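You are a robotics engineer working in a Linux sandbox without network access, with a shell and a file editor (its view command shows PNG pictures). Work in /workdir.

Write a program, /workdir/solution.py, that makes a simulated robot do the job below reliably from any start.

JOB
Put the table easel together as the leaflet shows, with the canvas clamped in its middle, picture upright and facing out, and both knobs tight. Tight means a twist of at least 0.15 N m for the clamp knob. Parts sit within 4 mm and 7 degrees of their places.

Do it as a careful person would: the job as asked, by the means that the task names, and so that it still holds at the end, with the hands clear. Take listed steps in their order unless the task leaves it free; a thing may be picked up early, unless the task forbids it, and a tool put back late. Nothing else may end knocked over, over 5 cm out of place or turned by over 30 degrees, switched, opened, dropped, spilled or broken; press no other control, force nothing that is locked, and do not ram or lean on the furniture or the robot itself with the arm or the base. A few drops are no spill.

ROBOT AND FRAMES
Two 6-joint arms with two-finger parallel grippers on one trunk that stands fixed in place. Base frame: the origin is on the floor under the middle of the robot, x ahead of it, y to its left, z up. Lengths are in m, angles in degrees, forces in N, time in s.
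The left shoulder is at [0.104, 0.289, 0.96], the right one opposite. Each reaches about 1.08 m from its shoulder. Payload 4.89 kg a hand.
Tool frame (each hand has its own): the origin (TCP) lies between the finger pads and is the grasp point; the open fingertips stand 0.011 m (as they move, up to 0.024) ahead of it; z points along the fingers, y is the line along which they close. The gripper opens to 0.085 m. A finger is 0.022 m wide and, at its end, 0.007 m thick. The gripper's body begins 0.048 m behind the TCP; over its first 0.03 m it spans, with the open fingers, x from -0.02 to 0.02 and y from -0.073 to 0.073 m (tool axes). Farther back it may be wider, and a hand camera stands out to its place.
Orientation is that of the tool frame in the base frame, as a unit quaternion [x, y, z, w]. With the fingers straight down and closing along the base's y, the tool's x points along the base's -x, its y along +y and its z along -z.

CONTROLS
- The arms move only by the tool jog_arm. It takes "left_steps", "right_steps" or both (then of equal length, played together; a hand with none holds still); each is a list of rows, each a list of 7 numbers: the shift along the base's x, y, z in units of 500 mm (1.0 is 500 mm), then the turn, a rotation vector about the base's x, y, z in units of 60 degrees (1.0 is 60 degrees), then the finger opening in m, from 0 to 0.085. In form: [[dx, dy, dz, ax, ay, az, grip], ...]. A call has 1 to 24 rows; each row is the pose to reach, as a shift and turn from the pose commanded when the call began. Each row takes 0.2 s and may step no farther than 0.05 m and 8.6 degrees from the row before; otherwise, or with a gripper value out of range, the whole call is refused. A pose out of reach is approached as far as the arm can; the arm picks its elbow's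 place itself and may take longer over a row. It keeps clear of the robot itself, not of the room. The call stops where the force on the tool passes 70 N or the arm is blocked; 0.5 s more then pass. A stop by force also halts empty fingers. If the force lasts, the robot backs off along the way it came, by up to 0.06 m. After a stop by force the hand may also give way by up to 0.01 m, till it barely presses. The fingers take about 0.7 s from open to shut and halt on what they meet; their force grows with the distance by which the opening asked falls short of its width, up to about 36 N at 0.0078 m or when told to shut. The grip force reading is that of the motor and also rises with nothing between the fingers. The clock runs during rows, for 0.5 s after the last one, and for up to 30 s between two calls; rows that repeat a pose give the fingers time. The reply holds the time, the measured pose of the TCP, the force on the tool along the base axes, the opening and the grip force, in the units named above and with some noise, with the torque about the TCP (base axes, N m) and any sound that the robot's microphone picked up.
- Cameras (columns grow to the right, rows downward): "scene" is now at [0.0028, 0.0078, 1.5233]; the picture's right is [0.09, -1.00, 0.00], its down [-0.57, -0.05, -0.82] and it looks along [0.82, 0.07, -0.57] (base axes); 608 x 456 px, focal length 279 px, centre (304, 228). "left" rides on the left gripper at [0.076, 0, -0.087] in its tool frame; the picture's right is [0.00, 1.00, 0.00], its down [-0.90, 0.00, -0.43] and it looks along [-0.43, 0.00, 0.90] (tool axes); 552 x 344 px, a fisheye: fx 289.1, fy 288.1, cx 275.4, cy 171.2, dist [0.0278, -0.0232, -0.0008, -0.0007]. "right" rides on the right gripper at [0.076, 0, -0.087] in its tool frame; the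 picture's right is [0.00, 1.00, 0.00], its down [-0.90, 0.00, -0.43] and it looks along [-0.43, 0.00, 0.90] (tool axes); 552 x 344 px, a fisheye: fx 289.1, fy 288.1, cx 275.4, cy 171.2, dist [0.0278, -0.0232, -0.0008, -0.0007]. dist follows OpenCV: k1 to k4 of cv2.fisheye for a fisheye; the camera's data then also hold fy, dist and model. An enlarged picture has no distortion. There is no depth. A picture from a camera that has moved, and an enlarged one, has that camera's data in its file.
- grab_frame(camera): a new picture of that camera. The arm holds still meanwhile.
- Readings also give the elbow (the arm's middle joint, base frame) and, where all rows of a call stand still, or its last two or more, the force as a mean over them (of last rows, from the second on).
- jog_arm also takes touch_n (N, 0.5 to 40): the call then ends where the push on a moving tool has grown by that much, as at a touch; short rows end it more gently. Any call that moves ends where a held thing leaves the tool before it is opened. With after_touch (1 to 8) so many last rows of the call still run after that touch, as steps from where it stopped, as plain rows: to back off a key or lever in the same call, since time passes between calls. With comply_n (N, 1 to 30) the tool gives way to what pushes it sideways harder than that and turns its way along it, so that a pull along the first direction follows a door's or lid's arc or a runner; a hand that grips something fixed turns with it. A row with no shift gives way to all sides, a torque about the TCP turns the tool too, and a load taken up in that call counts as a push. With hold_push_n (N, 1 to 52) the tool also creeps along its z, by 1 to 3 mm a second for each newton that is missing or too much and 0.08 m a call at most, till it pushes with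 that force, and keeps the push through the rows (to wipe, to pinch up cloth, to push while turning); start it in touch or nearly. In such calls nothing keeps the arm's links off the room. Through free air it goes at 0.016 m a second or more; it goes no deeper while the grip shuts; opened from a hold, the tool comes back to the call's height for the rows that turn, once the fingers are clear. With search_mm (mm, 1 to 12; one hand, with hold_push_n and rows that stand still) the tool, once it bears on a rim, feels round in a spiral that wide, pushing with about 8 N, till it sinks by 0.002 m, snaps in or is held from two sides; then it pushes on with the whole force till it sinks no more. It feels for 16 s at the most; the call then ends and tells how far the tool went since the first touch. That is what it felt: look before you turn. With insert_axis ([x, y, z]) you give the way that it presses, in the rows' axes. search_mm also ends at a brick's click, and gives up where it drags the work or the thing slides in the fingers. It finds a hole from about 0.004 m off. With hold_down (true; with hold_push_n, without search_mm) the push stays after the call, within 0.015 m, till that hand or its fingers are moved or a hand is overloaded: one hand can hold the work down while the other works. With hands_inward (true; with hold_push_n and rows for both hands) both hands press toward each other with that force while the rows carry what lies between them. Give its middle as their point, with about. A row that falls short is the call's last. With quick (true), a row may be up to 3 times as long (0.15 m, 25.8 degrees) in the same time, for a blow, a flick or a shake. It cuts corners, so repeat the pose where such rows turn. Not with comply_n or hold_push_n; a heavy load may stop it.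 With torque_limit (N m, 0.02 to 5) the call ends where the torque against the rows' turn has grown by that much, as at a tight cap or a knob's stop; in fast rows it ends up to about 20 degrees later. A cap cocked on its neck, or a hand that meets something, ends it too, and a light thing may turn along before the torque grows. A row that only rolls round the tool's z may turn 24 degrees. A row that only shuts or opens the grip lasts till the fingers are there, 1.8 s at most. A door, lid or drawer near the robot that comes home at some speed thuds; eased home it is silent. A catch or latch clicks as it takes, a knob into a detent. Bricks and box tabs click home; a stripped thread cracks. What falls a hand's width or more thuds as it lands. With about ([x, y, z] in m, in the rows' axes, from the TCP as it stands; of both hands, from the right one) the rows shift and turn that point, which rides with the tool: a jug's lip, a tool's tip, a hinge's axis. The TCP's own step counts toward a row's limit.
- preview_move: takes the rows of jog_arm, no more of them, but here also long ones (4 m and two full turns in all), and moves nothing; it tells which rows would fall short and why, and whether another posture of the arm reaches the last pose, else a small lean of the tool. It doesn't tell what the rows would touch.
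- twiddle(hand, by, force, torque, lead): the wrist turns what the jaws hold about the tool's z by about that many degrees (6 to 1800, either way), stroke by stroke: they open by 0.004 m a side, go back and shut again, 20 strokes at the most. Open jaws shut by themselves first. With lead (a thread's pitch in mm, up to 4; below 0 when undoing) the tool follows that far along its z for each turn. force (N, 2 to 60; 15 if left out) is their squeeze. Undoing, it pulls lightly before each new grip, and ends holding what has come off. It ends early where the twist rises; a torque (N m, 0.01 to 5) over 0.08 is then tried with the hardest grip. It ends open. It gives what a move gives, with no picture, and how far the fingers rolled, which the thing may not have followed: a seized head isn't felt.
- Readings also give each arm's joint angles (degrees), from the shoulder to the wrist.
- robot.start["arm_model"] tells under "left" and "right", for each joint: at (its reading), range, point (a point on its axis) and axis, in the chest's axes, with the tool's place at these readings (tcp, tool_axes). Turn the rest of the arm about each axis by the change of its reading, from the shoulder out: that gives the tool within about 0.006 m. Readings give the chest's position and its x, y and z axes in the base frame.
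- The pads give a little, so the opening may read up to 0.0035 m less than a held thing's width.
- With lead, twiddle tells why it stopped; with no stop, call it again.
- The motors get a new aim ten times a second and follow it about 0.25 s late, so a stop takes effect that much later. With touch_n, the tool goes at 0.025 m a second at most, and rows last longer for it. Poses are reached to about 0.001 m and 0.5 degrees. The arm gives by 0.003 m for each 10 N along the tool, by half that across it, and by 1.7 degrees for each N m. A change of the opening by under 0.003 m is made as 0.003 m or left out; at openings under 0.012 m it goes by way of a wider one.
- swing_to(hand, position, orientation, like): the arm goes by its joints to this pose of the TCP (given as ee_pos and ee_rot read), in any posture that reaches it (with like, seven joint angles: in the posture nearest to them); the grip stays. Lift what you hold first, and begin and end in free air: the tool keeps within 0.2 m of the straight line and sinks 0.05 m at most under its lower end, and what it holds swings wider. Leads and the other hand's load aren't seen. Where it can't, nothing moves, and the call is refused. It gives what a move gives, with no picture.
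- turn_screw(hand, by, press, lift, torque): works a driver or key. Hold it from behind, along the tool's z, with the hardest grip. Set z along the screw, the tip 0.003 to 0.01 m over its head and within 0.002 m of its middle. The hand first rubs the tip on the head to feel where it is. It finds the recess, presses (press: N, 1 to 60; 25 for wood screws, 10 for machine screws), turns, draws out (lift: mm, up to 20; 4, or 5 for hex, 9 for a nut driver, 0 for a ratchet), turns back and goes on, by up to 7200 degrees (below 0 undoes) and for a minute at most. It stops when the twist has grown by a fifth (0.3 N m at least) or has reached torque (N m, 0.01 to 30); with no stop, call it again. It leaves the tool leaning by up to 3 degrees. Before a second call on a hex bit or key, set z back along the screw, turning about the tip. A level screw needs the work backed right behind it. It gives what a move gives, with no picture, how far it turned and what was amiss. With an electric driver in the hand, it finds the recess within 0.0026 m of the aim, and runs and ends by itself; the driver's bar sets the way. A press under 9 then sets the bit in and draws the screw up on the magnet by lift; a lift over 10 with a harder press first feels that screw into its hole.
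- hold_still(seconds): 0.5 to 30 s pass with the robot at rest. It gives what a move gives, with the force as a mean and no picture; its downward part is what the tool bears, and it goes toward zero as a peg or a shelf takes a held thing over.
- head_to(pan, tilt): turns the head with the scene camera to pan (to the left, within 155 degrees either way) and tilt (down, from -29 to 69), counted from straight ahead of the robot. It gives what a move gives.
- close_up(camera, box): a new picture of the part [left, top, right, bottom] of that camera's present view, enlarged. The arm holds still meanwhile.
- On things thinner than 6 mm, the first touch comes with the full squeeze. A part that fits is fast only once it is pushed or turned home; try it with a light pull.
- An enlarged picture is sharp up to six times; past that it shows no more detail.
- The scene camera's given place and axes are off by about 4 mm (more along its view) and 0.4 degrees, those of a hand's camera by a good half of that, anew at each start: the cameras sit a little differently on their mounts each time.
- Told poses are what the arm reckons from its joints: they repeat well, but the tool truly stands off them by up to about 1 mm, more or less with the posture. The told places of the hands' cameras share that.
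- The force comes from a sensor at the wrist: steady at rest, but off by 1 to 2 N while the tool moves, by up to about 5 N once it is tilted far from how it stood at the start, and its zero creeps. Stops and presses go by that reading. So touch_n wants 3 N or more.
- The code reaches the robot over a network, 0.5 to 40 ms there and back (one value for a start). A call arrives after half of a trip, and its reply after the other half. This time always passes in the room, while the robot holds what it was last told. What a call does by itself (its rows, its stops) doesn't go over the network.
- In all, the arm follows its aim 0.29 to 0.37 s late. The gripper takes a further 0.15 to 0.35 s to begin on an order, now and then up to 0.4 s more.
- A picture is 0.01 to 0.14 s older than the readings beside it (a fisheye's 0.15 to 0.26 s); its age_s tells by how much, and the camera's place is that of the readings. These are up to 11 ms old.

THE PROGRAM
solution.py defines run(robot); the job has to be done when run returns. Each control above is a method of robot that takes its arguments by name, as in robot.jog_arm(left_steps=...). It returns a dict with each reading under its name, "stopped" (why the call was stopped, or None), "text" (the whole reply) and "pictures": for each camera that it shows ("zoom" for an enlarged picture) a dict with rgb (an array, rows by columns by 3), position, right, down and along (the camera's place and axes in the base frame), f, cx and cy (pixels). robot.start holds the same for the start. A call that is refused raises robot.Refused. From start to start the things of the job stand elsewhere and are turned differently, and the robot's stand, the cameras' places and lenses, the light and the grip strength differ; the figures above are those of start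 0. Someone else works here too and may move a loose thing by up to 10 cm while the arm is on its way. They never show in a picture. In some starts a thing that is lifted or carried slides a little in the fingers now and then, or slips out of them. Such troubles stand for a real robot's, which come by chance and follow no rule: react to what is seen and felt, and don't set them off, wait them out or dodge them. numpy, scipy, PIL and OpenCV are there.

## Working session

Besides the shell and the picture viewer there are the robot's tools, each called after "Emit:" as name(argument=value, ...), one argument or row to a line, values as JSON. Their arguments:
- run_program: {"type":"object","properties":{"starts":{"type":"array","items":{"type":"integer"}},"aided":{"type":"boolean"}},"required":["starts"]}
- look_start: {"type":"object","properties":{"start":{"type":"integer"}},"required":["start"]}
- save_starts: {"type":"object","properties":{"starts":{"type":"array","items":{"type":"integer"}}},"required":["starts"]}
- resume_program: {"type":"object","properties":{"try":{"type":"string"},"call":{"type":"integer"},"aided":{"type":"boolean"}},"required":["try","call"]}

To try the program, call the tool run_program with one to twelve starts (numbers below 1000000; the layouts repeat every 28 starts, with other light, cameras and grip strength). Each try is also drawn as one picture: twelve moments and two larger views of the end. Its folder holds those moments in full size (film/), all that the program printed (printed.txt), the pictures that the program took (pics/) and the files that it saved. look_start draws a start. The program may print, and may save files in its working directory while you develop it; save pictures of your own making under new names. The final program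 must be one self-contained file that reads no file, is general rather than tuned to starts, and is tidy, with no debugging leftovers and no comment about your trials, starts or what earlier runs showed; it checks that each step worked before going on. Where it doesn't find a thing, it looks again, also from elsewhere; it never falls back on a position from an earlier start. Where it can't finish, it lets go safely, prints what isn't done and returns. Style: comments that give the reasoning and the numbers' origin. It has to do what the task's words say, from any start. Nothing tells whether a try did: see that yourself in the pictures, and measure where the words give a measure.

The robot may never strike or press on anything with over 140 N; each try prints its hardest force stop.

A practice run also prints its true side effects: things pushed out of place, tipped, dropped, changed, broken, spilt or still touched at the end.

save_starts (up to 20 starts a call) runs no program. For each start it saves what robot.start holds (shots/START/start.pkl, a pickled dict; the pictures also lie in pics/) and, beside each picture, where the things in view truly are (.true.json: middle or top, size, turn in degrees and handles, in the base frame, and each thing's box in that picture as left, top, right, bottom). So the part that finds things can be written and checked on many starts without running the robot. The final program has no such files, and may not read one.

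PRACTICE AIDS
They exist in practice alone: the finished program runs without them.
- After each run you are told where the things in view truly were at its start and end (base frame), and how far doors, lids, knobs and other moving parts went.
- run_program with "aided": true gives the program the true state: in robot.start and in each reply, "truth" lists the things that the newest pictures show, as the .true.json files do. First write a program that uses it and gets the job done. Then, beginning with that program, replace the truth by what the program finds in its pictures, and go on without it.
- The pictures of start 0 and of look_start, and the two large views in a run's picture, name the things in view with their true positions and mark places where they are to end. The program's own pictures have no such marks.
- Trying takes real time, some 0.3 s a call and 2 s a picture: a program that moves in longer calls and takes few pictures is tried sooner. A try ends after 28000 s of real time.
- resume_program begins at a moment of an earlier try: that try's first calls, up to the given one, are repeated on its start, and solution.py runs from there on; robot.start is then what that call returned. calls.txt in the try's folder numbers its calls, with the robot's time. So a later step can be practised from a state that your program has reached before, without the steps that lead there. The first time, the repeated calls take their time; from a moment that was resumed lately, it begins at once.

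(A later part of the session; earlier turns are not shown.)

```bash
cd /workdir/dev; cat s7_handle.py
```

```text
# ---------------------------------------------------------------------------
# Taking parts up and passing them from hand to hand
#
# The easel is too far away for a hand to come at it from above, so the flat
# parts must be held from the front, by faces on which they lie. The hands pass
# each part on until one has it in a grasp that suits its place.
# ---------------------------------------------------------------------------

PLAY = 14 * MM          # how much wider than a part the fingers open round it
LET_GO = 8 * MM         # ... and to leave it
STANDOFFS = (0, 0.012, 0.025, 0.04, 0.06)      # places on a hand's straight way in, m from the grasp
LIFT = 0.035            # frees any part from its holder
# Where a part is out of reach square on: degrees by which the hand may be turned and tipped.
# A standing canvas can tip by 9 degrees in its rack; a lying part can turn on the table.
SKEWS = {True: ([(0, 0)], [(0, -4), (0, 4)], [(0, -7), (0, 7)]),
         False: ([(0, 0)], [(-10, 0), (10, 0)], [(-20, 0), (20, 0)])}


class Grasp:
    """A pinch, and the tool's pose in the part's frame.

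    With askew, the hand is put at that pose instead, wider open, and the closing
    fingers turn the part into the grasp.
    """

    def __init__(self, pinch, tool, cost=0.0, askew=None, play=PLAY, twin=np.eye(4)):
        self.pinch, self.tool, self.cost, self.twin = pinch, tool, cost, twin
        self.entry = tool if askew is None else askew
        self.opening = round(min(WIDE_OPEN, pinch.width + play), 3)

    def balls(self, standoffs=(0,), opening=None):
        """The open hand, in the part's frame."""
        return np.vstack([placed_balls(self.entry @ pose(-standoff * Z),
                                       hand_balls(opening or self.opening))
                          for standoff in standoffs])

    def jam(self):
        """How much wider the part is between the pads' edges as long as it hasn't turned."""
        skew = np.radians(angle(self.tool[:3, 1], self.entry[:3, 1]))
        return self.pinch.width * (1 / np.cos(skew) - 1) + 22 * MM * np.tan(skew)

    def turned(self, twin):
        """The same grasp on a part that is turned into itself."""
        return Grasp(self.pinch, twin @ self.tool, self.cost, twin=twin)


def grasp_at(pinch, spot, approach, closing, bite, cost=0.0):
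    """The grasp whose fingertips reach bite mm past spot (mm), coming along approach."""
    tool = frame(np.array(spot) * MM, approach, closing)
    return Grasp(pinch, tool @ pose((bite * MM - fingertip(pinch.width)) * Z), cost)


def pad_margin(points, tip):
    """How far points (in the tool's frame) lie within the outline of the pads, 22 by 36 mm."""
    depth = tip - points[:, 2]
    return np.min([11 * MM - np.abs(points[:, 0]), depth, 36 * MM - depth], axis=0)


@functools.lru_cache(maxsize=None)
def all_grasps(kind):
    """Grasps all over a kind of part, the surest first."""
    grasps, reach = [], np.linalg.norm(kind.corners - kind.middle, axis=1).max()
    for pinch in kind.pinches:
        tip, half = fingertip(pinch.width), pinch.size / 2
        inset = np.maximum(half - 7 * MM, 0)
        spots = [np.linspace(-h, h, 1 + 2 * round(h / (15 * MM))) if h > 7.5 * MM else (0,)
                 for h in inset]
        centre = apply(inv(pinch.at), kind.middle)
        for x, z, lean, bite in itertools.product(*spots, range(0, 360, 15), (2, 4, 8, 13)):
            tool = pose((x, 0, z)) @ turn(Y, lean) @ pose((bite * MM - tip) * Z)
            touched = pinch.face[pad_margin(apply(inv(tool), pinch.face), tip) > 0]
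            # A wide patch of contact near the part's middle holds it best against turning.
            patch = np.linalg.norm(touched - touched.mean(0), axis=1).mean()
            lever = np.hypot(*(touched.mean(0) - centre)[::2])
            depth = tip - apply(inv(tool), touched.mean(0))[2]
            cost = (0.2 * reach + 0.5 * lever) / (4 * patch) + 4 * MM / depth
            for roll in (0, 180):
                grasp = Grasp(pinch, pinch.at @ tool @ turn(Z, roll), cost)
                shut = grasp.balls(opening=round(pinch.width, 4) + 4 * MM)
                if kind.solids.clearance(shut) > 1.5 * MM:
                    grasps.append(grasp)
    return sorted(grasps, key=lambda grasp: grasp.cost)


def side_by_side(one, other, room):
    """Whether two hands can hold a part at once, and each come from free air and go there."""
    if angle(one.tool[:3, 2], other.tool[:3, 2]) < 55:
        return False
    return all(ball_clearance(staying.balls(), going.balls([standoff])) > room + 4 * standoff ** 2
               for standoff in STANDOFFS for staying, going in ((one, other), (other, one)))


def meeting(rig, part, grasps, count=6000):
    """Where to hold a part for both hands to have it by these grasps, or None.

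    That is low over the front of the board, so that a part that slips stays on the table.
    """
    places = np.tile(np.eye(4), (count, 1, 1))
    places[:, :3, :3] = Rotation.random(count, random_state=RANDOM).as_matrix()
    spots = RANDOM.uniform((-0.11, -0.3, 0.09), (-0.02, 0.05, 0.22), (count, 3))
    places[:, :3, 3] = apply(rig.board.place, spots) - places[:, :3, :3] @ part.kind.middle
    joints = {hand: solve_arm(hand, places @ grasp.tool) for hand, grasp in grasps.items()}
    far = np.abs(spots[:, 1] - apply(inv(rig.board.place), part.middle())[1])
    costs = 10 * spots[:, 2] - 8 * spots[:, 0] + 2 * far + (1 - places[:, 2, 2])
    for hand, grasp in grasps.items():
        costs += strain(joints[hand]) + strain(solve_arm(hand, places @ grasp.tool @ shift(z=-70)))
    solids = rig.solids(but=[part])
    for i in in_order(costs, 150):
        links = [arm_at(hand, joints[hand][i])[1] for hand in grasps]
        hands = [placed_balls(places[i], grasp.balls(STANDOFFS[::4])) for grasp in grasps.values()]
        if (solids.clearance(np.vstack([*links, *hands, placed_balls(places[i], part.kind.balls)]))
                > 25 * MM and ball_clearance(links[0], np.vstack([links[1], hands[1]])) > 25 * MM
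                and ball_clearance(links[1], hands[0]) > 25 * MM):
            return places[i]
    return None


def relay(rig, part, hand, grasp, wanted, count):
    """So many passes, each a (grasp, place), that bring a held part into a wanted grasp; or None."""
    taker, tries = OTHER[hand], 0
    if not wanted[taker if count % 2 else hand]:
        return None
    room = min(6 * MM, 0.1 * part.kind.size.max())
    for option in wanted[taker] if count == 1 else all_grasps(part.kind)[:2500]:
        if not side_by_side(grasp, option, room):
            continue
        later = [] if count == 1 else relay(rig, part, taker, option, wanted, count - 1)
        if later is not None:
            place = meeting(rig, part, {hand: grasp, taker: option})
            if place is not None:
                return [(option, place), *later]
        tries += 1
        if tries > (10 if count == 1 else 150):
            break
    return None


def way_in(part, hand, grasp, solids):
    """Room that the hand has at a grasp on a lying part, and the direction to come in from."""
    tool = part.place @ grasp.entry
    for way in (unit(Z - share * tool[:3, 2]) for share in (0, 1, 100)):
        tools = [moved(tool, way * standoff) for standoff in STANDOFFS]
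        joints = solve_arm(hand, np.array([*tools, moved(tool, LIFT * Z)]))
        if np.isnan(joints).any():
            continue
        coming = np.vstack([placed_balls(T, hand_balls(grasp.opening)) for T in tools])
        room = solids.clearance(np.vstack([coming, placed_balls(tool, hand_balls(grasp.pinch.width))]))
        if (room > 1.5 * MM and solids.clearance(arm_at(hand, joints[0])[1]) > 3 * MM
                and part.kind.solids.clearance(placed_balls(inv(part.place), coming)) > 1.5 * MM):
            return room, way
    return None


def pick_options(rig, part, hand, grasps, skew, most):
    """The best of these grasps that the hand can take where the part lies: (cost, grasp, way).

    skew: by how many degrees the hand is turned about the vertical and tipped toward a pad,
    round the spot under the fingertips.
    """
    if not grasps:
        return []
    tools = part.place @ np.array([grasp.tool for grasp in grasps])
    pivots = tools[:, :3, 3] + 0.015 * tools[:, :3, 2]
    pivots[:, 2] = part.corners()[:, 2].min()
    spins = Rotation.from_rotvec(skew[0] * Z + skew[1] * np.cross(Z, tools[:, :3, 1]), degrees=True)
    tools[:, :3, :3] = spins.as_matrix() @ tools[:, :3, :3]
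    tools[:, :3, 3] = pivots + spins.apply(tools[:, :3, 3] - pivots)
    costs = strain(solve_arm(hand, tools)) + [grasp.cost for grasp in grasps] + 0.5 * tools[:, 2, 2]
    costs += rig.whim * RANDOM.random(len(costs))
    # No finger can get under a part, and no hand can come up from below.
    costs[(np.abs(tools[:, 2, 1]) > 0.6) | (tools[:, 2, 2] > 0.05)] = np.inf
    solids, options = rig.solids(but=[part]), []
    for i in in_order(costs, 2500):
        grasp = Grasp(grasps[i].pinch, grasps[i].tool, 0, inv(part.place) @ tools[i],
                      3 * PLAY if any(skew) else PLAY)
        if solids.clearance(placed_balls(part.place, grasp.balls())) > 1.5 * MM:
            found = way_in(part, hand, grasp, solids)
            if found:
                options.append((costs[i] + max(0, 1 - found[0] / (4 * MM)), grasp, found[1]))
                if len(options) == most:
                    break
    return sorted(options, key=lambda option: option[0])


def choose_pick(rig, part, wanted, most_passes):
    """Grasp, way in and hand for taking the part up, and the fewest passes to follow; or None."""
    standing = np.ptp(part.corners()[:, 2]) > 0.1
    for skews in SKEWS[standing]:
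        direct = [(*option, hand) for hand in SIDE for skew in skews
                  for option in pick_options(rig, part, hand, wanted[hand], skew, 5)]
        if direct:
            return *min(direct, key=lambda option: option[0])[1:], []
        if not most_passes:
            break
        options = {hand: sorted((option for skew in skews for option in
                                 pick_options(rig, part, hand, all_grasps(part.kind), skew, 40)),
                                key=lambda option: option[0]) for hand in SIDE}
        for count, hand in itertools.product(range(1, most_passes + 1), SIDE):
            for _, grasp, way in options[hand][:40 if count == 1 else 4]:
                passes = relay(rig, part, hand, Grasp(grasp.pinch, grasp.tool), wanted, count)
                if passes:
                    return grasp, way, hand, passes
    return None


def judge_hold(part, solids, hand, pinch, roll, numbers):
    """The cost of a hold and its grasp. What isn't feasible costs the more the farther it is from it.

    numbers: where on the pinch the fingertips are (mm, twice); by how many degrees the hand is
    turned about the vertical, leant over, and tipped toward a pad.
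    """
    at, tip, back = part.place @ pinch.at, fingertip(pinch.width), inv(part.place)
    spot, normal = apply(at, np.array([numbers[0], 0, numbers[1]]) * MM), roll * at[:3, 1]
    spin = Rotation.from_euler("ZYX", numbers[2:], degrees=True).as_matrix()
    tool = frame(spot, -Z, normal) @ pose(axes=spin) @ pose(-tip * Z)
    q = solve_arm(hand, tool)
    if np.isnan(q).any():
        return np.inf, None
    faces = [apply(inv(tool) @ at, pinch.face + side * pinch.width / 2 * Y) for side in (-1, 1)]
    bite = min(pad_margin(face, tip).max() for face in faces)
    if bite <= 0:
        return np.inf, None
    square = frame(spot, tool[:3, 2] - normal * (tool[:3, 2] @ normal), normal) @ pose(-tip * Z)
    spanned = 2 * max(np.abs(face[pad_margin(face, tip) > 0, 1]).max() for face in faces)
    grasp = Grasp(pinch, back @ square, 0, back @ tool, spanned - pinch.width + PLAY)
    shut = placed_balls(tool, hand_balls(pinch.width))
    room = min(solids.clearance(np.vstack([placed_balls(part.place, grasp.balls()), shut])),
               part.kind.solids.clearance(grasp.balls()),
               solids.clearance(arm_at(hand, q)[1]) / 2)
    skew, lever = angle(tool[:3, 1], normal), np.linalg.norm(spot - part.middle())
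    return (strain(q) + (skew / 25) ** 2 + 10 * lever + 2 * np.exp(-(bite - 3 * MM) / (2.5 * MM))
            + 2 * np.exp(min(10, -(room - 2 * MM) / (1.5 * MM)))), grasp


def any_hold(rig, part):
    """Grasp, way in and hand for a part that lies so awkwardly that it is first to be moved.

    Holds are drawn at random, and the best ones are varied by less and less.
    """
    pinches = [pinch for pinch in part.kind.pinches if abs((part.place @ pinch.at)[2, 1]) < 0.7]
    if not pinches:
        raise Setback(f"the {part.kind.name} lies flat, and no finger can get under it")
    solids, judged, drawn = rig.solids(but=[part]), [], []
    for k in range(6000):
        pinch = pinches[k % len(pinches)]
        numbers = RANDOM.uniform(-1, 1, 5) * (*(pinch.size / 2 / MM + 10), 45, 70, 15)
        drawn.append((RANDOM.choice(list(SIDE)), pinch, RANDOM.choice((-1, 1)), numbers))
    for spread in np.geomspace(4, 0.5, 8):
        judged += [(*judge_hold(part, solids, *hold), hold) for hold in drawn]
        judged = sorted(judged, key=lambda entry: entry[0])[:20]
        drawn = [(*hold[:3], hold[3] + spread * RANDOM.normal(size=5) * (1, 1, 2, 2, 2))
                 for _, _, hold in judged for _ in range(15)]
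    for cost, grasp, (hand, *_) in judged:
        found = cost < 12 and way_in(part, hand, grasp, solids)
        if found:
            return grasp, found[1], hand
    raise Setback(f"no grasp for the {part.kind.name}")


def take(rig, hand, part, grasp):
    """Shuts the fingers on the part and checks by their opening that they have it."""
    rig.set_fingers(hand, 0)
    if not -4.5 * MM < rig.width(hand) - grasp.pinch.width < 6 * MM + grasp.jam():
        rig.set_fingers(hand, grasp.opening)
        return False
    # The pads square the part up and centre it; only its place along them is as it was seen.
    error = inv(grasp.entry) @ inv(part.place) @ rig.tool(hand)
    slide = pose(error[:3, 3] * (1, 0, 1)) @ turn(Y, rotation_between(np.eye(4), error)[1])
    part.hand, part.grasp = hand, Grasp(grasp.pinch, grasp.tool @ slide)
    return True


def see_lying(rig, hand, part, near, mm):
    """Fits a part that lies on the table to a picture from the hand, and returns that view."""
    corners = part.corners()
    view = rig.snap(hand, np.clip(np.vstack([corners + 0.012, corners - 0.012]),
                                  near - 0.11, near + 0.11))
    before = part.place
    reach = np.linalg.norm(part.kind.corners - part.kind.middle, axis=1).max()
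    fit([view], [part], rig.seen(), [Doubt([part], (mm, mm, 0.7), (0.5, 0.5, mm * MM / reach * 40))])
    share, count = support([view], [part], rig.seen())
    if share < 0.45 or count < 20:
        part.place = before
        raise Setback(f"the {part.kind.name} isn't where it was")
    part.rested = part.place
    return view


def is_mouth(view, end, world):
    """Whether an end of the cup (a pose, z outward) is the open one; None if it doesn't show well."""
    round_, out = np.radians(np.arange(0, 360, 7.5))[:, None], np.arange(0, 23.1, 0.25) * MM
    spokes = apply(end, np.dstack([out * np.cos(round_), out * np.sin(round_), 0 * out * round_]))
    spokes = spokes[view.shows(spokes[:, -17], world)]
    if len(spokes) < 30 or angle(view.place[:3, 3] - end[:3, 3], end[:3, 2]) > 55:
        return None
    # Each tone is set against those 2 mm farther in and out. The mouth has a light rim, 18 to 21 mm
    # out, and streaks within 14 mm: together 0.55 or more over the grain. The bottom has 0.25 at most.
    tones = view.sample(view.tones, view.project(spokes)[0]).mean(2)
    inward, outward = tones[:, 8:-8] - tones[:, :-16], tones[:, 8:-8] - tones[:, 16:]
    rim = np.median(np.minimum(inward, outward)[:, -13:].max(1))
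    streaks = np.median(np.abs(inward + outward)[:, :48].max(1))
    return rim + streaks > 0.38 + 3 * view.grain


def find_mouth(rig, cup):
    """Looks at an end of the cup, the nearer one first, and turns the cup's place over if need be."""
    hand, ends = hand_for(rig, cup.middle()), {True: shift(z=CUP_HEIGHT), False: turn(X, 180)}
    nearer = bool(cup.place[:3, 2] @ (Z - 0.7 * X) > 0)
    for taken_for_mouth in (nearer, not nearer, nearer):
        end = cup.place @ ends[taken_for_mouth]
        if end[2, 2] < -0.3:
            continue
        with contextlib.suppress(Short):
            rig.watch(hand, cube(end[:3, 3] + 0.01 * end[:3, 2], 10), 0.3 * X - 0.6 * Z - end[:3, 2])
            view = see_lying(rig, hand, cup, cup.middle(), 2)
            mouth = is_mouth(view, cup.place @ ends[taken_for_mouth], rig.seen())
            if mouth is not None:
                if mouth != taken_for_mouth:
                    cup.place = cup.rested = cup.place @ flips(CUP)[1]
                return


def pick_up(rig, part, wanted, most_passes):
    """Takes the part up. Returns the passes that are planned for it, or None if there is no plan."""
    grasp, way, hand, passes = (choose_pick(rig, part, wanted, most_passes)
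                                or (*any_hold(rig, part), None))
    above = moved(part.place @ grasp.entry, way * STANDOFFS[-1])
    make_way(rig, hand, above)
    rig.ready_fingers(hand, grasp.opening)
    rig.travel(hand, above)
    see_lying(rig, hand, part, (part.place @ grasp.entry)[:3, 3], 3)
    rig.glide(hand, moved(part.place @ grasp.entry, way * STANDOFFS[2]))
    if rig.glide(hand, part.place @ grasp.entry, 3, touch_n=5) or not take(rig, hand, part, grasp):
        rig.glide(hand, moved(rig.tool(hand), way * STANDOFFS[-1]))
        raise Setback(f"the {hand} hand didn't get the {part.kind.name}")
    if rig.glide(hand, moved(rig.tool(hand), LIFT * Z), 5):
        raise Setback(f"the lift of the {part.kind.name} was stopped")
    excess = rig.width(hand) - grasp.pinch.width
    if min(excess, grasp.jam()) > 1.5 * MM and part.kind is not CANVAS:
        # Friction keeps a broad part askew. That hold only serves to move it to a better place.
        askew = between(grasp.tool, grasp.entry, min(1, excess / grasp.jam()))
        part.grasp = part.grasp.turned(askew @ inv(grasp.tool))
        return None
    return passes


def make_way(rig, hand, tool):
    """Parks the other arm if it stands near where this one is or is to go."""
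    both = np.vstack([rig.body(hand), rig.body(hand, solve_arm(hand, tool))])
    if ball_clearance(both, rig.body(OTHER[hand])) < 0.06:
        rig.park(OTHER[hand])


def held_doubt(rig, part, mm, degrees):
    """A held part can slide along the pads and turn between them, and hardly otherwise."""
    pads = rig.tool(part.hand) @ pose((fingertip(part.grasp.pinch.width) - 10 * MM) * Z)
    return Doubt([part], (mm, 0.7, mm), (0.7, degrees, 0.7), pads)


def see_held(rig, part, views, mates=(), doubts=()):
    """Fits a held part, and the things that it is to meet, to the views."""
    things, world = [part, *mates], rig.seen()
    start = [(member, member.place) for member in world + views]
    results = []
    for mm, degrees in ((2, 2), (7, 9)):
        for member, place in start:
            member.place = place
        for doubt in doubts:
            doubt.step = np.zeros(6)
        fit(views, things, world, [held_doubt(rig, part, mm, degrees), *doubts])
        results.append((support(views, [part], world)[0], [member.place for member, _ in start]))
        if results[-1][0] > 0.7:
            break
    share, places = max(results, key=lambda result: result[0])
    for (member, _), place in zip(start, places):
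        member.place = place
    part.grasp = Grasp(part.grasp.pinch, inv(part.place) @ rig.tool(part.hand))
    return share


def hand_over(rig, part, grasp, place):
    """Passes the part to the other hand, unless it has slid so that the hands would meet."""
    giver, taker = part.hand, OTHER[part.hand]
    make_way(rig, giver, place @ part.grasp.tool)
    rig.travel(giver, place @ part.grasp.tool)
    rig.ready_fingers(taker, grasp.opening)
    rig.travel(taker, part.place @ grasp.tool @ pose(-STANDOFFS[-1] * Z))
    views = [rig.snap(hand, np.vstack([part.corners(), cube(part.middle(), 25)]))
             for hand in (taker, giver)]
    if see_held(rig, part, views, doubts=[camera_doubt(views[1])]) < 0.5:
        raise Setback(f"the {part.kind.name} isn't seen in the fingers")
    if not side_by_side(part.grasp, grasp, 0):
        return
    rig.glide(taker, part.place @ grasp.tool @ pose(-STANDOFFS[-1] * Z), rest=0)
    given = part.grasp
    if rig.glide(taker, part.place @ grasp.tool, 3, touch_n=5) or not take(rig, taker, part, grasp):
        rig.glide(taker, rig.tool(taker) @ pose(-STANDOFFS[-1] * Z))
        raise Setback(f"the {taker} hand didn't get the {part.kind.name}")
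    rig.set_fingers(giver, given.opening)
    rig.glide(giver, rig.aim[giver] @ pose(-STANDOFFS[-1] * Z), 10)


def resting_places(rig, part, most):
    """Free patches of the board on which a held part can be laid, as flat as the grasp allows."""
    hand, kind, count = part.hand, part.kind, 12000
    ground = Ground(rig.board.place, [thing for thing in rig.seen() if thing is not part])
    spots = RANDOM.uniform((-0.13, -0.36), (0.05, 0.3), (count, 2))
    places = ground.lay(kind, spots, lying_spins(kind, count))
    joints = solve_arm(hand, places @ part.grasp.tool)
    heights = (places[:, :3, :3] @ kind.middle + places[:, :3, 3])[:, 2]
    costs = strain(joints) + strain(solve_arm(hand, shift(z=40) @ places @ part.grasp.tool))
    solids, others = rig.solids(), rig.solids(but=[rig.board, rig.room])
    opening = part.grasp.pinch.width + LET_GO
    free = (places[i] for i in in_order(costs + 200 * heights, count)
            if others.clearance(placed_balls(places[i], kind.balls)) > 30 * MM
            and solids.clearance(rig.body(hand, joints[i], opening, load=False)) > MM)
    return list(itertools.islice(free, most))


def set_down(rig, part, wanted=None):
    """Lays a held part down, if it can be done so that a wanted grasp is within easy reach."""
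    hand, places = part.hand, resting_places(rig, part, 15)
    if not places:
        raise Setback(f"no room to lay the {part.kind.name} down")
    handy = (place for passes in (0, 1) for place in places
             if wanted and choose_pick(rig, Thing(part.kind, place), wanted, passes))
    tool = next(handy, places[0]) @ part.grasp.tool
    make_way(rig, hand, shift(z=40) @ tool)
    rig.travel(hand, shift(z=40) @ tool)
    rig.glide(hand, shift(z=12) @ tool, 3, touch_n=6)
    rig.glide(hand, shift(z=-10) @ tool, 1, touch_n=4)
    let_go(rig, part)


def let_go(rig, part):
    hand, part.hand, part.rested = part.hand, None, part.place
    open_and_leave(rig, hand)


def open_and_leave(rig, hand):
    rig.set_fingers(hand, rig.width(hand) + LET_GO)
    rig.glide(hand, rig.aim[hand] @ shift(z=-40), 8)


def suits(grasp, wanted):
    """Whether a grasp is near enough to one of those wanted."""
    gaps = (gap(grasp.tool, other.tool) for other in wanted)
    return any(distance < 6 * MM and degrees < 9 for distance, degrees in gaps)


def fetch(rig, part, wanted):
    """Brings the part into one of the grasps that are wanted for either hand.

    A part that lies awkwardly is first laid down in a better place. For a small round part
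    that is also surer than a second pass.
    """
    most, passes = 1 if part.kind.round else 3, []
    for _ in range(9):
        if not part.hand:
            passes = pick_up(rig, part, wanted, most)
        giver = part.hand
        if passes is not None:
            if suits(part.grasp, wanted[giver]):
                return
            if not (passes and side_by_side(part.grasp, passes[0][0], MM)):
                plans = (relay(rig, part, giver, part.grasp, wanted, 1 + more) for more in range(most))
                passes = next(filter(None, plans), None)
        if passes:
            hand_over(rig, part, *passes[0])
            passes = passes[1:] if part.hand != giver else []
        elif part.kind is CANVAS:           # laid flat, it couldn't be taken again
            break
        else:
            set_down(rig, part, wanted)
            locate(rig, part, part.place)
            most = 3
    raise Setback(f"the {part.kind.name} can't be brought into a useful grasp")
```

```bash
cd /workdir/dev; cat s6x_find.py; cat t3.py t5.py t14.py; cat t13.py
```

```text
# ---------------------------------------------------------------------------
# Finding a part that may lie anywhere on the table, on any side. Knobs and cup
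# mirror their surroundings, so this too goes by edges and not by colour.
# ---------------------------------------------------------------------------

SIDES = Rotation.random(150, random_state=0).apply(Z)       # directions to see a part from
CELL = 3 * MM


@functools.lru_cache(maxsize=None)
def outlines(kind):
    """For each of the SIDES, 40 visible edge points, spread over the part, and their tangents."""
    size, result = kind.size, []
    for eye in kind.middle + 0.5 * SIDES:
        points, tangents = kind.shape.edges(eye)
        shown = kind.shape.entry(eye, points) == 1
        points, tangents = points[shown], tangents[shown]
        features = np.hstack([points / np.sqrt(size * size.max()), 0.2 * np.abs(tangents)])
        apart, chosen = np.full(len(points), np.inf), [0]
        while len(chosen) < 40:
            apart = np.minimum(apart, ((features - features[chosen[-1]]) ** 2).sum(1))
            chosen.append(apart.argmax())
        result.append((points[chosen], tangents[chosen]))
    return np.array(result, np.float32)


class Clues:
    """The edges in a view that no known thing accounts for."""

    def __init__(self, view, world):
        self.view, eye = view, view.place[:3, 3]
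        dx, dy = (cv2.Sobel(view.tones, cv2.CV_32F, *order, scale=0.25) for order in ((1, 0), (0, 1)))
        xx, yy, xy = (dx * dx).sum(2), (dy * dy).sum(2), (dx * dy).sum(2)
        across, change = 0.5 * np.arctan2(2 * xy, xx - yy), np.sqrt(xx + yy)
        # Less its own surroundings, the change no longer shows the soft edges of shadows.
        sharp = np.clip(100 * (change - cv2.blur(change, (7, 7))) / (view.grain + 0.04), 0, 3e4)
        edges = cv2.Canny(np.int16(sharp * np.cos(across)), np.int16(sharp * np.sin(across)),
                          60, 150, L2gradient=True)
        for thing in world:
            points = thing.edges(eye)[0]
            for pixel in view.project(points[view.shows(points, world)])[0]:
                cv2.circle(edges, np.int32(pixel + 0.5), 2, 0, -1)
        self.edges = edges
        # For eight directions of edge: how many pixels it is to the nearest one.
        self.distance = np.array([
            cv2.distanceTransform(np.uint8((edges == 0) | (np.abs(np.cos(across - along)) > 0.42)),
                                  cv2.DIST_L2, 3) for along in np.arange(8) * np.pi / 8])
        # How deep the view is clear, for every fourth pixel.
        pixels = np.mgrid[:view.size[1]:4, :view.size[0]:4][::-1].transpose(1, 2, 0) + 2
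        rays = np.dstack([(pixels - view.centre) / view.focal, np.ones(pixels.shape[:2])])
        rays = rays.reshape(-1, 3) @ view.place[:3, :3].T
        depth = 2 * np.min([thing.entry(eye, eye + 2 * rays) for thing in world], axis=0)
        depth[balls_hide(view.robot_balls, eye, eye + rays * depth[:, None])] = 0
        self.depth = depth.reshape(pixels.shape[:2])

    def pixels(self, local):
        """Columns and rows of points in the camera's frame, and whether they are in sight."""
        depth = np.maximum(local[..., 2], 0.01)
        columns, rows = (np.int32(local[..., k] / depth * self.view.focal + self.view.centre[k] + 0.5)
                         for k in (0, 1))
        inside = (columns > 0) & (rows > 0) & (columns < self.view.size[0]) & (rows < self.view.size[1])
        columns, rows = columns * inside, rows * inside
        return columns, rows, inside & (depth < self.depth[rows // 4, columns // 4] + 0.008)

    def busyness(self, spots, radius):
        """How many edges there are round these spots, from 0 to 1; NaN where they are hidden."""
        local = apply(inv(self.view.place), spots)
        columns, rows, shown = self.pixels(local)
        if not shown.any():
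            return np.full(len(spots), np.nan)
        width = 1 + int(2 * radius * self.view.focal / np.median(local[shown, 2]))
        density = cv2.blur(np.float32(self.edges > 0), (width, width)) * width / 3
        return np.where(shown, np.minimum(density[rows, columns], 1), np.nan)

    def match(self, kind, places, blur):
        """For each place: how many of the outline's points meet an edge, and how many show."""
        into = np.float32(inv(self.view.place) @ places)
        toward = -((into[:, :3, 3] + into[:, :3, :3] @ kind.middle)[:, None] @ into[:, :3, :3])[:, 0]
        turned = outlines(kind)[(toward @ SIDES.T).argmax(1)] @ into[:, None, :3, :3].swapaxes(2, 3)
        local, run = turned[:, 0] + into[:, None, :3, 3], turned[:, 1]
        columns, rows, shown = self.pixels(local)
        run = run[..., :2] * local[..., 2:] - local[..., :2] * run[..., 2:]
        direction = np.int32(np.arctan2(run[..., 1], run[..., 0]) * 8 / np.pi + 8.5) % 8
        miss = self.distance[direction, rows, columns] * local[..., 2] / self.view.focal
        return (shown / (1 + (miss / blur) ** 2)).sum(1), shown.sum(1)


class Ground:
    """The heights of the table and of what is known to lie on it, in the board's frame."""

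    def __init__(self, board, world):
        xs, ys = (np.arange(low * MM, high * MM, CELL) for low, high in AREA)
        self.board, self.corner = board, np.array([xs[0], ys[0]])
        self.spots = np.array(list(itertools.product(xs, ys, (0,))))
        tops, bottoms = (apply(board, self.spots + z * Z) for z in (0.07, -0.03))
        share = np.ones(len(tops))
        for thing in world:
            low, high = thing.corners().min(0) - CELL, thing.corners().max(0) + CELL
            over = ((tops > low) & (tops < high))[:, :2].all(1)
            share[over] = np.minimum(share[over], thing.entry(tops[over], bottoms[over]))
        heights = np.float32(0.07 - 0.1 * np.maximum(share, 0)).reshape(len(xs), len(ys))
        self.heights = cv2.erode(heights, np.ones((2, 2), np.uint8))
        self.spots[:, 2] = self.heights.ravel()

    def lay(self, kind, spots, spins):
        """The places of parts that are so turned and let down with their middles over the spots."""
        axes = spins.as_matrix()
        points = kind.shape.points[::1 + len(kind.shape.points) // 80] - kind.middle
        points = np.float32(points) @ np.float32(axes).swapaxes(1, 2)
        cells = np.int32((points[..., :2] + (spots - self.corner)[:, None]) / CELL + 1)
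        cells = np.clip(cells, 0, np.array(self.heights.shape) - 1)
        heights = (self.heights[cells[..., 0], cells[..., 1]] - points[..., 2]).max(1)
        places = np.tile(np.eye(4), (len(spots), 1, 1))
        places[:, :3, :3] = axes
        places[:, :3, 3] = np.column_stack([spots, heights]) - axes @ kind.middle
        return self.board @ places


def lying_spins(kind, count):
    """Ways for a part to lie: on a broad side sooner than on a narrow one, and mostly level."""
    sides = Rotation.from_euler("xy", [(0, 90), (90, 0), (0, 0), (0, -90), (-90, 0), (180, 0)], True)
    odds = np.tile(kind.size ** -2.0, 2)
    tilts = RANDOM.normal(size=(count, 3)) * RANDOM.choice((0, 0.1, 0.35), (count, 1))
    return (Rotation.from_rotvec(RANDOM.uniform(0, 2 * np.pi, (count, 1)) * Z)
            * Rotation.from_rotvec(tilts) * sides[RANDOM.choice(6, count, p=odds / odds.sum())])


def likely_places(kind, clues, ground):
    """Scatters the part where there are edges to account for, and improves the best throws."""
    size = kind.size
    spots = apply(ground.board, ground.spots + size.min() / 2 * Z)
    busy = np.array([clue.busyness(spots, 0.65 * np.median(size)) for clue in clues])
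    odds = (np.nansum(busy, axis=0) / (np.isfinite(busy).sum(0) + 0.3)) ** 4 + 1e-9
    count = 8000 if kind.round else 32000
    spots = ground.spots[RANDOM.choice(len(spots), count, p=odds / odds.sum()), :2]
    spins = lying_spins(kind, count)

    def scores(spots, spins, blur):
        result = []
        for first in range(0, len(spots), 4000):
            places = ground.lay(kind, spots[first:first + 4000], spins[first:first + 4000])
            met, shown = np.sum([clue.match(kind, places, blur) for clue in clues], axis=0)
            # Nothing lies higher than on a holder, whatever the canvas's picture may look like.
            heights = places[:, 2, :3] @ kind.middle + places[:, 2, 3] - BOARD_HEIGHT
            aloft = heights - size.max() / 2 > 0.03
            result.append((met - 0.2 * shown) / np.sqrt(shown + 40) - 9 * aloft)
        return np.concatenate(result)

    best = np.argsort(-scores(spots, spins, 4 * MM))
    for blur, kept in zip(np.geomspace(4 * MM, 0.8 * MM, 12), np.geomspace(300, 30, 12).astype(int)):
        tries = 3000 // kept
        parents = np.repeat(best[:kept], tries)
        steps = RANDOM.normal(size=(len(parents), 5)) * RANDOM.uniform(0, 2 * blur, (len(parents), 1))
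        steps[::tries] = 0
        spots = spots[parents] + steps[:, :2]
        spins = spins[parents] * Rotation.from_rotvec(
            steps[:, 2:] * 2 / np.sqrt(size @ size - size ** 2))
        family = scores(spots, spins, blur).reshape(kept, tries)
        best = (family.argmax(1) + np.arange(kept) * tries)[np.argsort(-family.max(1))]
    return ground.lay(kind, spots[best], spins[best])


def flips(kind):
    """No turn, and the half turns that leave a part's outline much the same but change the part."""
    axes = (X,) if len(kind.twins) > 1 else (X, Y, Z)
    return [np.eye(4), *(pose(kind.middle) @ turn(axis, 180) @ pose(-kind.middle) for axis in axes)]


def best_fit(views, part, world, places, mm):
    """Fits the part from each of these places and keeps the best. Returns its support."""
    reach, results = np.linalg.norm(part.kind.size) / 2, []
    for place in places:
        part.place = place
        fit(views, [part], world, [Doubt([part], mm, min(8, np.degrees(mm * MM / reach)))])
        share, count = support(views, [part], world)
        # A third of any edge points meet something by chance; only the rest are evidence.
        results.append(((share - 0.35) * count, share * count / (count + 10), part.place))
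    _, share, part.place = max(results, key=lambda result: result[0])
    return share


def spot_in(rig, kind, views):
    """Where the views show a part of this kind that isn't known yet, or None."""
    part, world = Thing(kind), rig.seen()
    clues = [Clues(view, world) for view in views]
    places = []
    for place in likely_places(kind, clues, Ground(rig.board.place, world)):
        if all(np.abs(apply(place, kind.middle) - apply(other, kind.middle)).max() > 6 * MM
               or angle(place[:3, 2], other[:3, 2]) > 20 for other in places):
            places.append(place)
    share = best_fit(views, part, [*world, part], places[:3], 2)
    met, shown = np.sum([clue.match(kind, part.place[None], MM) for clue in clues], axis=0)[:, 0]
    return part.place if share > 0.4 and met > 0.3 * shown + 3 else None


def hand_for(rig, spot):
    """The hand that is nearer to a spot. The other one is parked."""
    hand = "left" if apply(inv(rig.board.place), spot)[1] > -0.1 else "right"
    rig.park(OTHER[hand])
    return hand


def look_round(rig, spot, reach, bearing=0):
    """Pictures of a spot from two sides."""
    hand, views = hand_for(rig, spot), []
    for side in (1, -1):
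        with contextlib.suppress(Short):
            direction = apply(turn(Z, bearing), (0.3, 0.55 * side, -1))
            views.append(rig.look_over(hand, spot, reach, direction))
    return views


def rests(rig, part):
    """Whether the part bears on table or kit and is sunk in nothing, as far as a fit tells."""
    points = apply(part.place, part.kind.shape.points)
    kit = Solids([(thing.kind.shape, thing.place) for thing in rig.seen()
                  if thing not in (part, rig.room)])
    over = min(kit.clearance(np.column_stack([points, np.zeros(len(points))])),
               (points - rig.board.place[:3, 3])[:, 2].min() - TABLE * MM)
    # The room is drawn larger than it is, so only the part's core has to be clear of it.
    core = np.r_[apply(inv(rig.room.place), part.middle()), 0.25 * part.kind.size.min()]
    return abs(over) < 5 * MM and ROOM.solids.clearance(core[None]) > 0


def examine(rig, part, guess, expected):
    """Fits the part to close views of a guess. Returns the fit's support, its place, and the views.

    A part that wasn't expected there may also lie the other way round, and must rest on something.
    """
    kind, results = part.kind, [(0, guess)]
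    views = look_round(rig, apply(guess, kind.middle), kind.size.max() / 2 / MM + 20)
    part.place = guess
    for mm in (2, 5, 8) if views else ():
        share = best_fit(views, part, rig.seen(), [guess], mm)
        if not expected or gap(part.place, guess)[1] > 20:
            share = best_fit(views, part, rig.seen(), [part.place @ flip for flip in flips(kind)], 2)
        if expected or rests(rig, part):
            results.append((share, part.place))
            if share > 0.75:
                break
    part.place = None
    return *max(results, key=lambda result: result[0]), views


def tour(rig, start):
    """Pictures of one patch of the table after another, the nearest to start first."""
    patches = itertools.product((-0.06, 0.16), (-0.36, -0.12, 0.1, 0.32), (0,))
    stops = apply(rig.board.place, list(patches))
    start = np.r_[start[:2], stops[0, 2]]
    for bearing in (0, 70):
        for stop in [start, *sorted(stops, key=lambda stop: np.linalg.norm(stop - start))]:
            yield look_round(rig, stop, 150, bearing) + [rig.snap("scene", cube(stop, (150, 150, 25)))]


def locate(rig, part, guess=None, views=()):
    """Finds a part: at the guess or in the given views, else on a tour of the table.

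    Some of a part's edges are faint, so a right fit has a support of only 0.6 to 0.9. Stray edges
    give up to 0.7. A weak find away from the guess is thus taken only if the tour shows no better.
    """
    weak, fair, beyond_doubt = 0.6, 0.7, 0.85
    part.place, rig.searching = None, True
    # Without a guess the tour begins behind the canvas, where the least has been seen.
    best, start = (0, None), apply(rig.board.place, (0.16, -0.26, 0))
    try:
        if guess is not None:
            share, place, views = examine(rig, part, guess, True)
            best = max(share, fair) if share > weak else 0, place
            start = apply(guess, part.kind.middle)
        for views in itertools.chain([views] if views else [], tour(rig, start)):
            # A bar that has fallen onto another side still fits its old pose fairly well.
            guess = spot_in(rig, part.kind, views) if best[0] < beyond_doubt else None
            if guess is not None:
                best = max(best, examine(rig, part, guess, False), key=lambda find: find[0])
            if best[0] >= fair:
                break
    finally:
        rig.searching = False
    if best[0] < weak:
        raise Setback(f"the {part.kind.name} wasn't found")
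    part.place = part.rested = best[1]
def loose_from_truth(rig, truth):
    out={}
    for t in truth:
        k={'canvas clamp':CLAMP,'clamp knob':KNOB,'rinsing cup':CUP}.get(t['name'])
        if k: out.setdefault(k,[]).append(t)
    return out
def wrap(name,after):
    f=globals()[name]
    def g(*a,**k):
        t=_time.process_time(); r=f(*a,**k); after(r,_time.process_time()-t,*a); return r
    globals()[name]=g
_cur=[None]
def where(seat):
    p=seat.part; h=p.hand; rig=_rig[0]
    return f"{rel(p.place,seat.place())} F{rig.force(h)@seat.place()[:3,:3] if h else ''} T{np.array(rig.reading[h+'_ft_torque'])@seat.place()[:3,:3] if h else ''}"
wrap('usable',lambda r,t,rig,seat:(_cur.__setitem__(0,seat),log('== usable',seat.part.kind.name,{h:[float(round(g.cost,2)) for g in r[h][::len(seat.part.kind.twins)]][:8] for h in r},f'{t:.1f}s')))
wrap('any_hold',lambda r,t,rig,part:log('any_hold',r[2],round(r[0].pinch.width,3),r[0].opening,rel(part.place@r[0].entry),r[1],'skew',round(gap(r[0].tool,r[0].entry)[1]),f'{t:.1f}s'))
wrap('choose_pick',lambda r,t,rig,part,w,n:(r or part in rig.things) and log('pick',r and (r[2],round(r[0].pinch.width,3),rel(r[0].tool,np.eye(4)),r[1],'skew',round(gap(r[0].tool,r[0].entry)[1]),'passes',len(r[3])),f'{t:.1f}s'))
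wrap('take',lambda r,t,rig,hand,part,g:log('take',r,hand,rig.reading[hand+'_grip_width'],rig.reading[hand+'_grasp_force'],rel(part.grasp.tool,g.tool) if r else ''))
wrap('see_held',lambda r,t,rig,part,views,*a:log('see_held',round(r,2),[tuple(np.round(support([v],[part],rig.seen()),2).tolist()) for v in views],'grasp',rel(part.grasp.tool,np.eye(4))))
wrap('see_lying',lambda r,t,rig,hand,part,*a:log('see_lying',rel(part.place)))
wrap('look_at_joint',lambda r,t,rig,seat:log('  joint',where(seat),[rel(m.place,rig.things[0].place@BLOCK) for m in seat.mates if m.kind is UPRIGHT]))
wrap('carry',lambda r,t,*a:log('  carry',where(_cur[0])))
wrap('slide',lambda r,t,*a:log('  slide',where(_cur[0])))
wrap('feel_in',lambda r,t,*a:log('  feel',where(_cur[0]),[l for l in _rig[0].reading['text'].split('\n') if not l.startswith(('left_','right_','chest','head','time'))]))
wrap('grope',lambda r,t,*a:log('  groped'))
wrap('hand_over',lambda r,t,rig,part,g,place:log('handed to',part.hand,rel(place)))
_play=Rig.play
def play(self,hand,poses,**o):
    r=_play(self,hand,poses,**o)
    for l in self.reading['text'].split('\n'):
        if any(w in l for w in('leant','sound','heard','click','thud','crack','touch')) and 'first touch' not in l: log('NOTE',l)
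    return r
Rig.play=play
def from_truth(name,centre,yaw,tilt):
    k={'canvas clamp':CLAMP,'clamp knob':KNOB,'rinsing cup':CUP}[name]
    return Thing(k,pose(centre)@turn(Z,yaw+90)@turn(Y,tilt)@pose(-k.middle))
wrap('sweep',lambda r,t,*a:log('  sweep',r))
wrap('height_on_stud',lambda r,t,rig,seat,h:log('  on stud',round(r,2),'to_go',round(seat.to_go)))
_tw=[]
def _twr(rig,hand,axis):
    return round(float((rig.reading[hand+'_ft_torque']+np.cross((rig.tool(hand)-axis)[:3,3],rig.force(hand)))@axis[:3,2]),2)
def _sw(r,t,rig,hand,axis,deg,mm): _tw.append((_twr(rig,hand,axis),rig.force(hand)@axis[:3,:3]))
wrap('swing',_sw)
_stroke=stroke
def stroke(rig,seat,hand,degrees):
    axis=seat.place(); z=_twr(rig,hand,axis); F=rig.force(hand)@axis[:3,:3]; _tw.clear()
    try: return _stroke(rig,seat,hand,degrees)
    finally: log('  stroke',round(degrees),'to_go',round(seat.to_go),'tw',seat.twists and round(seat.twists[-1],2),[round(t-z,2) for t,_ in _tw],'un',round(_twr(rig,hand,axis)-z,2),_tw and (_tw[-1][1]-F).round(1))
_k=[0]
def _pi(r,t,rig,seat):
    log('DONE',seat.part.kind.name,f'cpu {t:.0f}')
    if SAVE: save_state(rig,f'state{_k[0]}.pkl')
    _k[0]+=1
wrap('put_in',_pi)
wrap('survey',lambda r,t,rig:save_state(rig))
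wrap('set_down',lambda r,t,rig,p,*a:log('set_down',rel(p.place)))
wrap('press_pegs',lambda r,t,*a:log('pressed pegs'))
wrap('pegs_are_home',lambda r,t,rig:log('pegs home',r,[rel(p.place,p.seat.place()) for p in rig.easel if p.kind is PEG],'base',rel(rig.easel[0].place)))
_fe=find_easel; _sup=support
def find_easel(rig):
    global support
    def support(*a):
        r=_sup(*a); log('   easel support',round(r[0],2),r[1],rel(rig.easel[0].place)); return r
    try: _fe(rig)
    finally: support=_sup
    log('find_easel',rel(rig.easel[0].place))
_plan=Rig.plan
def plan(self,hand,start,end,slack):
    t=_time.process_time(); r=_plan(self,hand,start,end,slack)
    if r is None: log('NOPLAN',hand,slack,f'{_time.process_time()-t:.0f}s')
    return r
Rig.plan=plan
_print=print
def print(*a,**k):
    log(*a); _print(*a,**k)
wrap('examine',lambda r,t,rig,part,g,e:log('examine',part.kind.name,e,round(r[0],2),rel(r[1]@pose(part.kind.middle))))
wrap('is_mouth',lambda r,t,*a:log('is_mouth',r))
_confirm=confirm; _lr=look_round; _last=[None]
def look_round(*a):
    _last[0]=_lr(*a); return _last[0]
def confirm(rig,part,guess,expected):
    r=_confirm(rig,part,guess,expected); views=_last[0]
    if r:
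        sh,n=support(views,[part],rig.seen()); world=[t for t in rig.seen() if t is not part]
        met,shown=np.sum([Clues(v,world).match(part.kind,part.place[None],MM) for v in views],axis=0)[:,0]
        log('CONFIRM',part.kind.name,'ghost' if getattr(part,'ghost',0) else 'real',round(sh,2),n,'met',round(met,1),shown,apply(inv(rig.board.place),part.middle()).round(3)*1000,'room',round(1000*ROOM.solids.clearance(np.r_[apply(inv(rig.board.place),part.middle()),0][None]),1))
        record(rig,'ghost' if getattr(part,'ghost',0) else 'real',views,rig.things.index(part))
    else: log('no',part.kind.name,apply(inv(rig.board.place),apply(guess,part.kind.middle)).round(3)*1000)
    return r and not getattr(part,'ghost',0) or setattr(part,'place',None)
_im=is_mouth
def is_mouth(view,end,world):
    r=_im(view,end,world); log('is_mouth',r,round(angle(view.place[:3,3]-end[:3,3],end[:3,2])),view.tag); return r
def run(robot):
    rig=Rig(robot); survey(rig)
    by=apply(inv(rig.board.place),rig.things[-3].middle()) if rig.things[-3].place is not None else np.ones(3)
    if robot.start['truth'] and MODE(rig)=='ghost':
        for kind in (KNOB,CUP,PEG):
            g=Thing(kind); g.ghost=1; rig.things.append(g)
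            with contextlib.suppress(Setback): locate(rig,g)
            rig.things.remove(g)
    else:
        global find_mouth
        fm=find_mouth; n=[0]
        def find_mouth(rig,cup):
            fm(rig,cup); n[0]+=1
            if n[0]==1: cup.place=cup.rested=cup.place@flips(CUP)[1]; log('SABOTAGE')
        u=usable; globals()['usable']=lambda *a:{'left':[Grasp(CANVAS.pinches[0],np.eye(4))]}
        seat=list(seats(rig))[-1]; globals()['usable']=u
        _print=print; globals()['print']=log
        put_in(rig,seat); clear_away(rig)
def MODE(rig): return 'ghost' if rig.board.place[1,3]>0.125 else 'cup'
```

```bash
cd /workdir/runs/039_start2016; ls | head -20; ls film; grep -n "pegs home\|DONE\|Setback\|find_easel" log.txt | tail -30; cat printed.txt | tail
```

```text
calls.txt
film
film.png
log.txt
pics
printed.txt
r001_board.pkl
r002_board.pkl
r003_board.pkl
r004_board.pkl
r005_board.pkl
r006_board.pkl
r007_board.pkl
r008_board.pkl
r009_board.pkl
r010_board.pkl
r011_board.pkl
r012_board.pkl
r013_board.pkl
r014_clamp.pkl
00_0s.png
01_35s.png
02_138s.png
03_220s.png
04_329s.png
05_506s.png
06_698s.png
07_1066s.png
08_1248s.png
09_1463s.png
10_1803s.png
11_2070s.png
19:[251s c90] Setback: the upright didn't go in.
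30:[293s c103] Setback: the upright didn't go in.
47:[332s c126] DONE upright cpu 20
64:[398s c159] DONE upright cpu 10
79:[456s c188] DONE peg cpu 8
94:[515s c215] DONE peg cpu 7
122:[677s c286] DONE ledge cpu 36
136:[736s c318] DONE canvas cpu 11
164:[872s c385] DONE clamp cpu 24
185:[981s c439] DONE top rail cpu 13
190:[1028s c458] pegs home True ['[ 0.15  0.33 -0.66] r[ 0.15 -0.1   0.  ]', '[ 0.01 -0.04 -0.55] r[ 0.22 -0.15  0.  ]'] base [ 0.04 -0.07 -0.15] r[ 0.09 -0.03  0.18]
240:[1406s c648] DONE knob cpu 18
245:[1447s c668] pegs home True ['[ 0.34  0.38 -0.71] r[0.52 0.02 0.  ]', '[ 0.07  0.02 -0.87] r[0.13 0.02 0.  ]'] base [-0.01 -0.02 -0.17] r[ 0.11 -0.03  0.18]
252:[1490s c684] Setback: the right arm fell short.
254:[1500s c688] Setback: the right arm fell short.
301:[1600s c738] Setback: the knob didn't go in.
362:[1945s c916] DONE knob cpu 50
367:[1987s c935] pegs home True ['[ 0.43  0.74 -0.97] r[-0.49  0.09 -0.01]', '[-0.51  0.12 -1.07] r[ 0.21 -0.16 -0.  ]'] base [-1.64 -2.84 -0.03] r[-0.21  0.    0.65]
387:[2062s c975] DONE cup cpu 11
Setback: the upright didn't go in.
Setback: the upright didn't go in.
Setback: the right arm fell short.
Setback: the right arm fell short.
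Setback: the knob didn't go in.
The easel is put together, and both knobs are tight.
```

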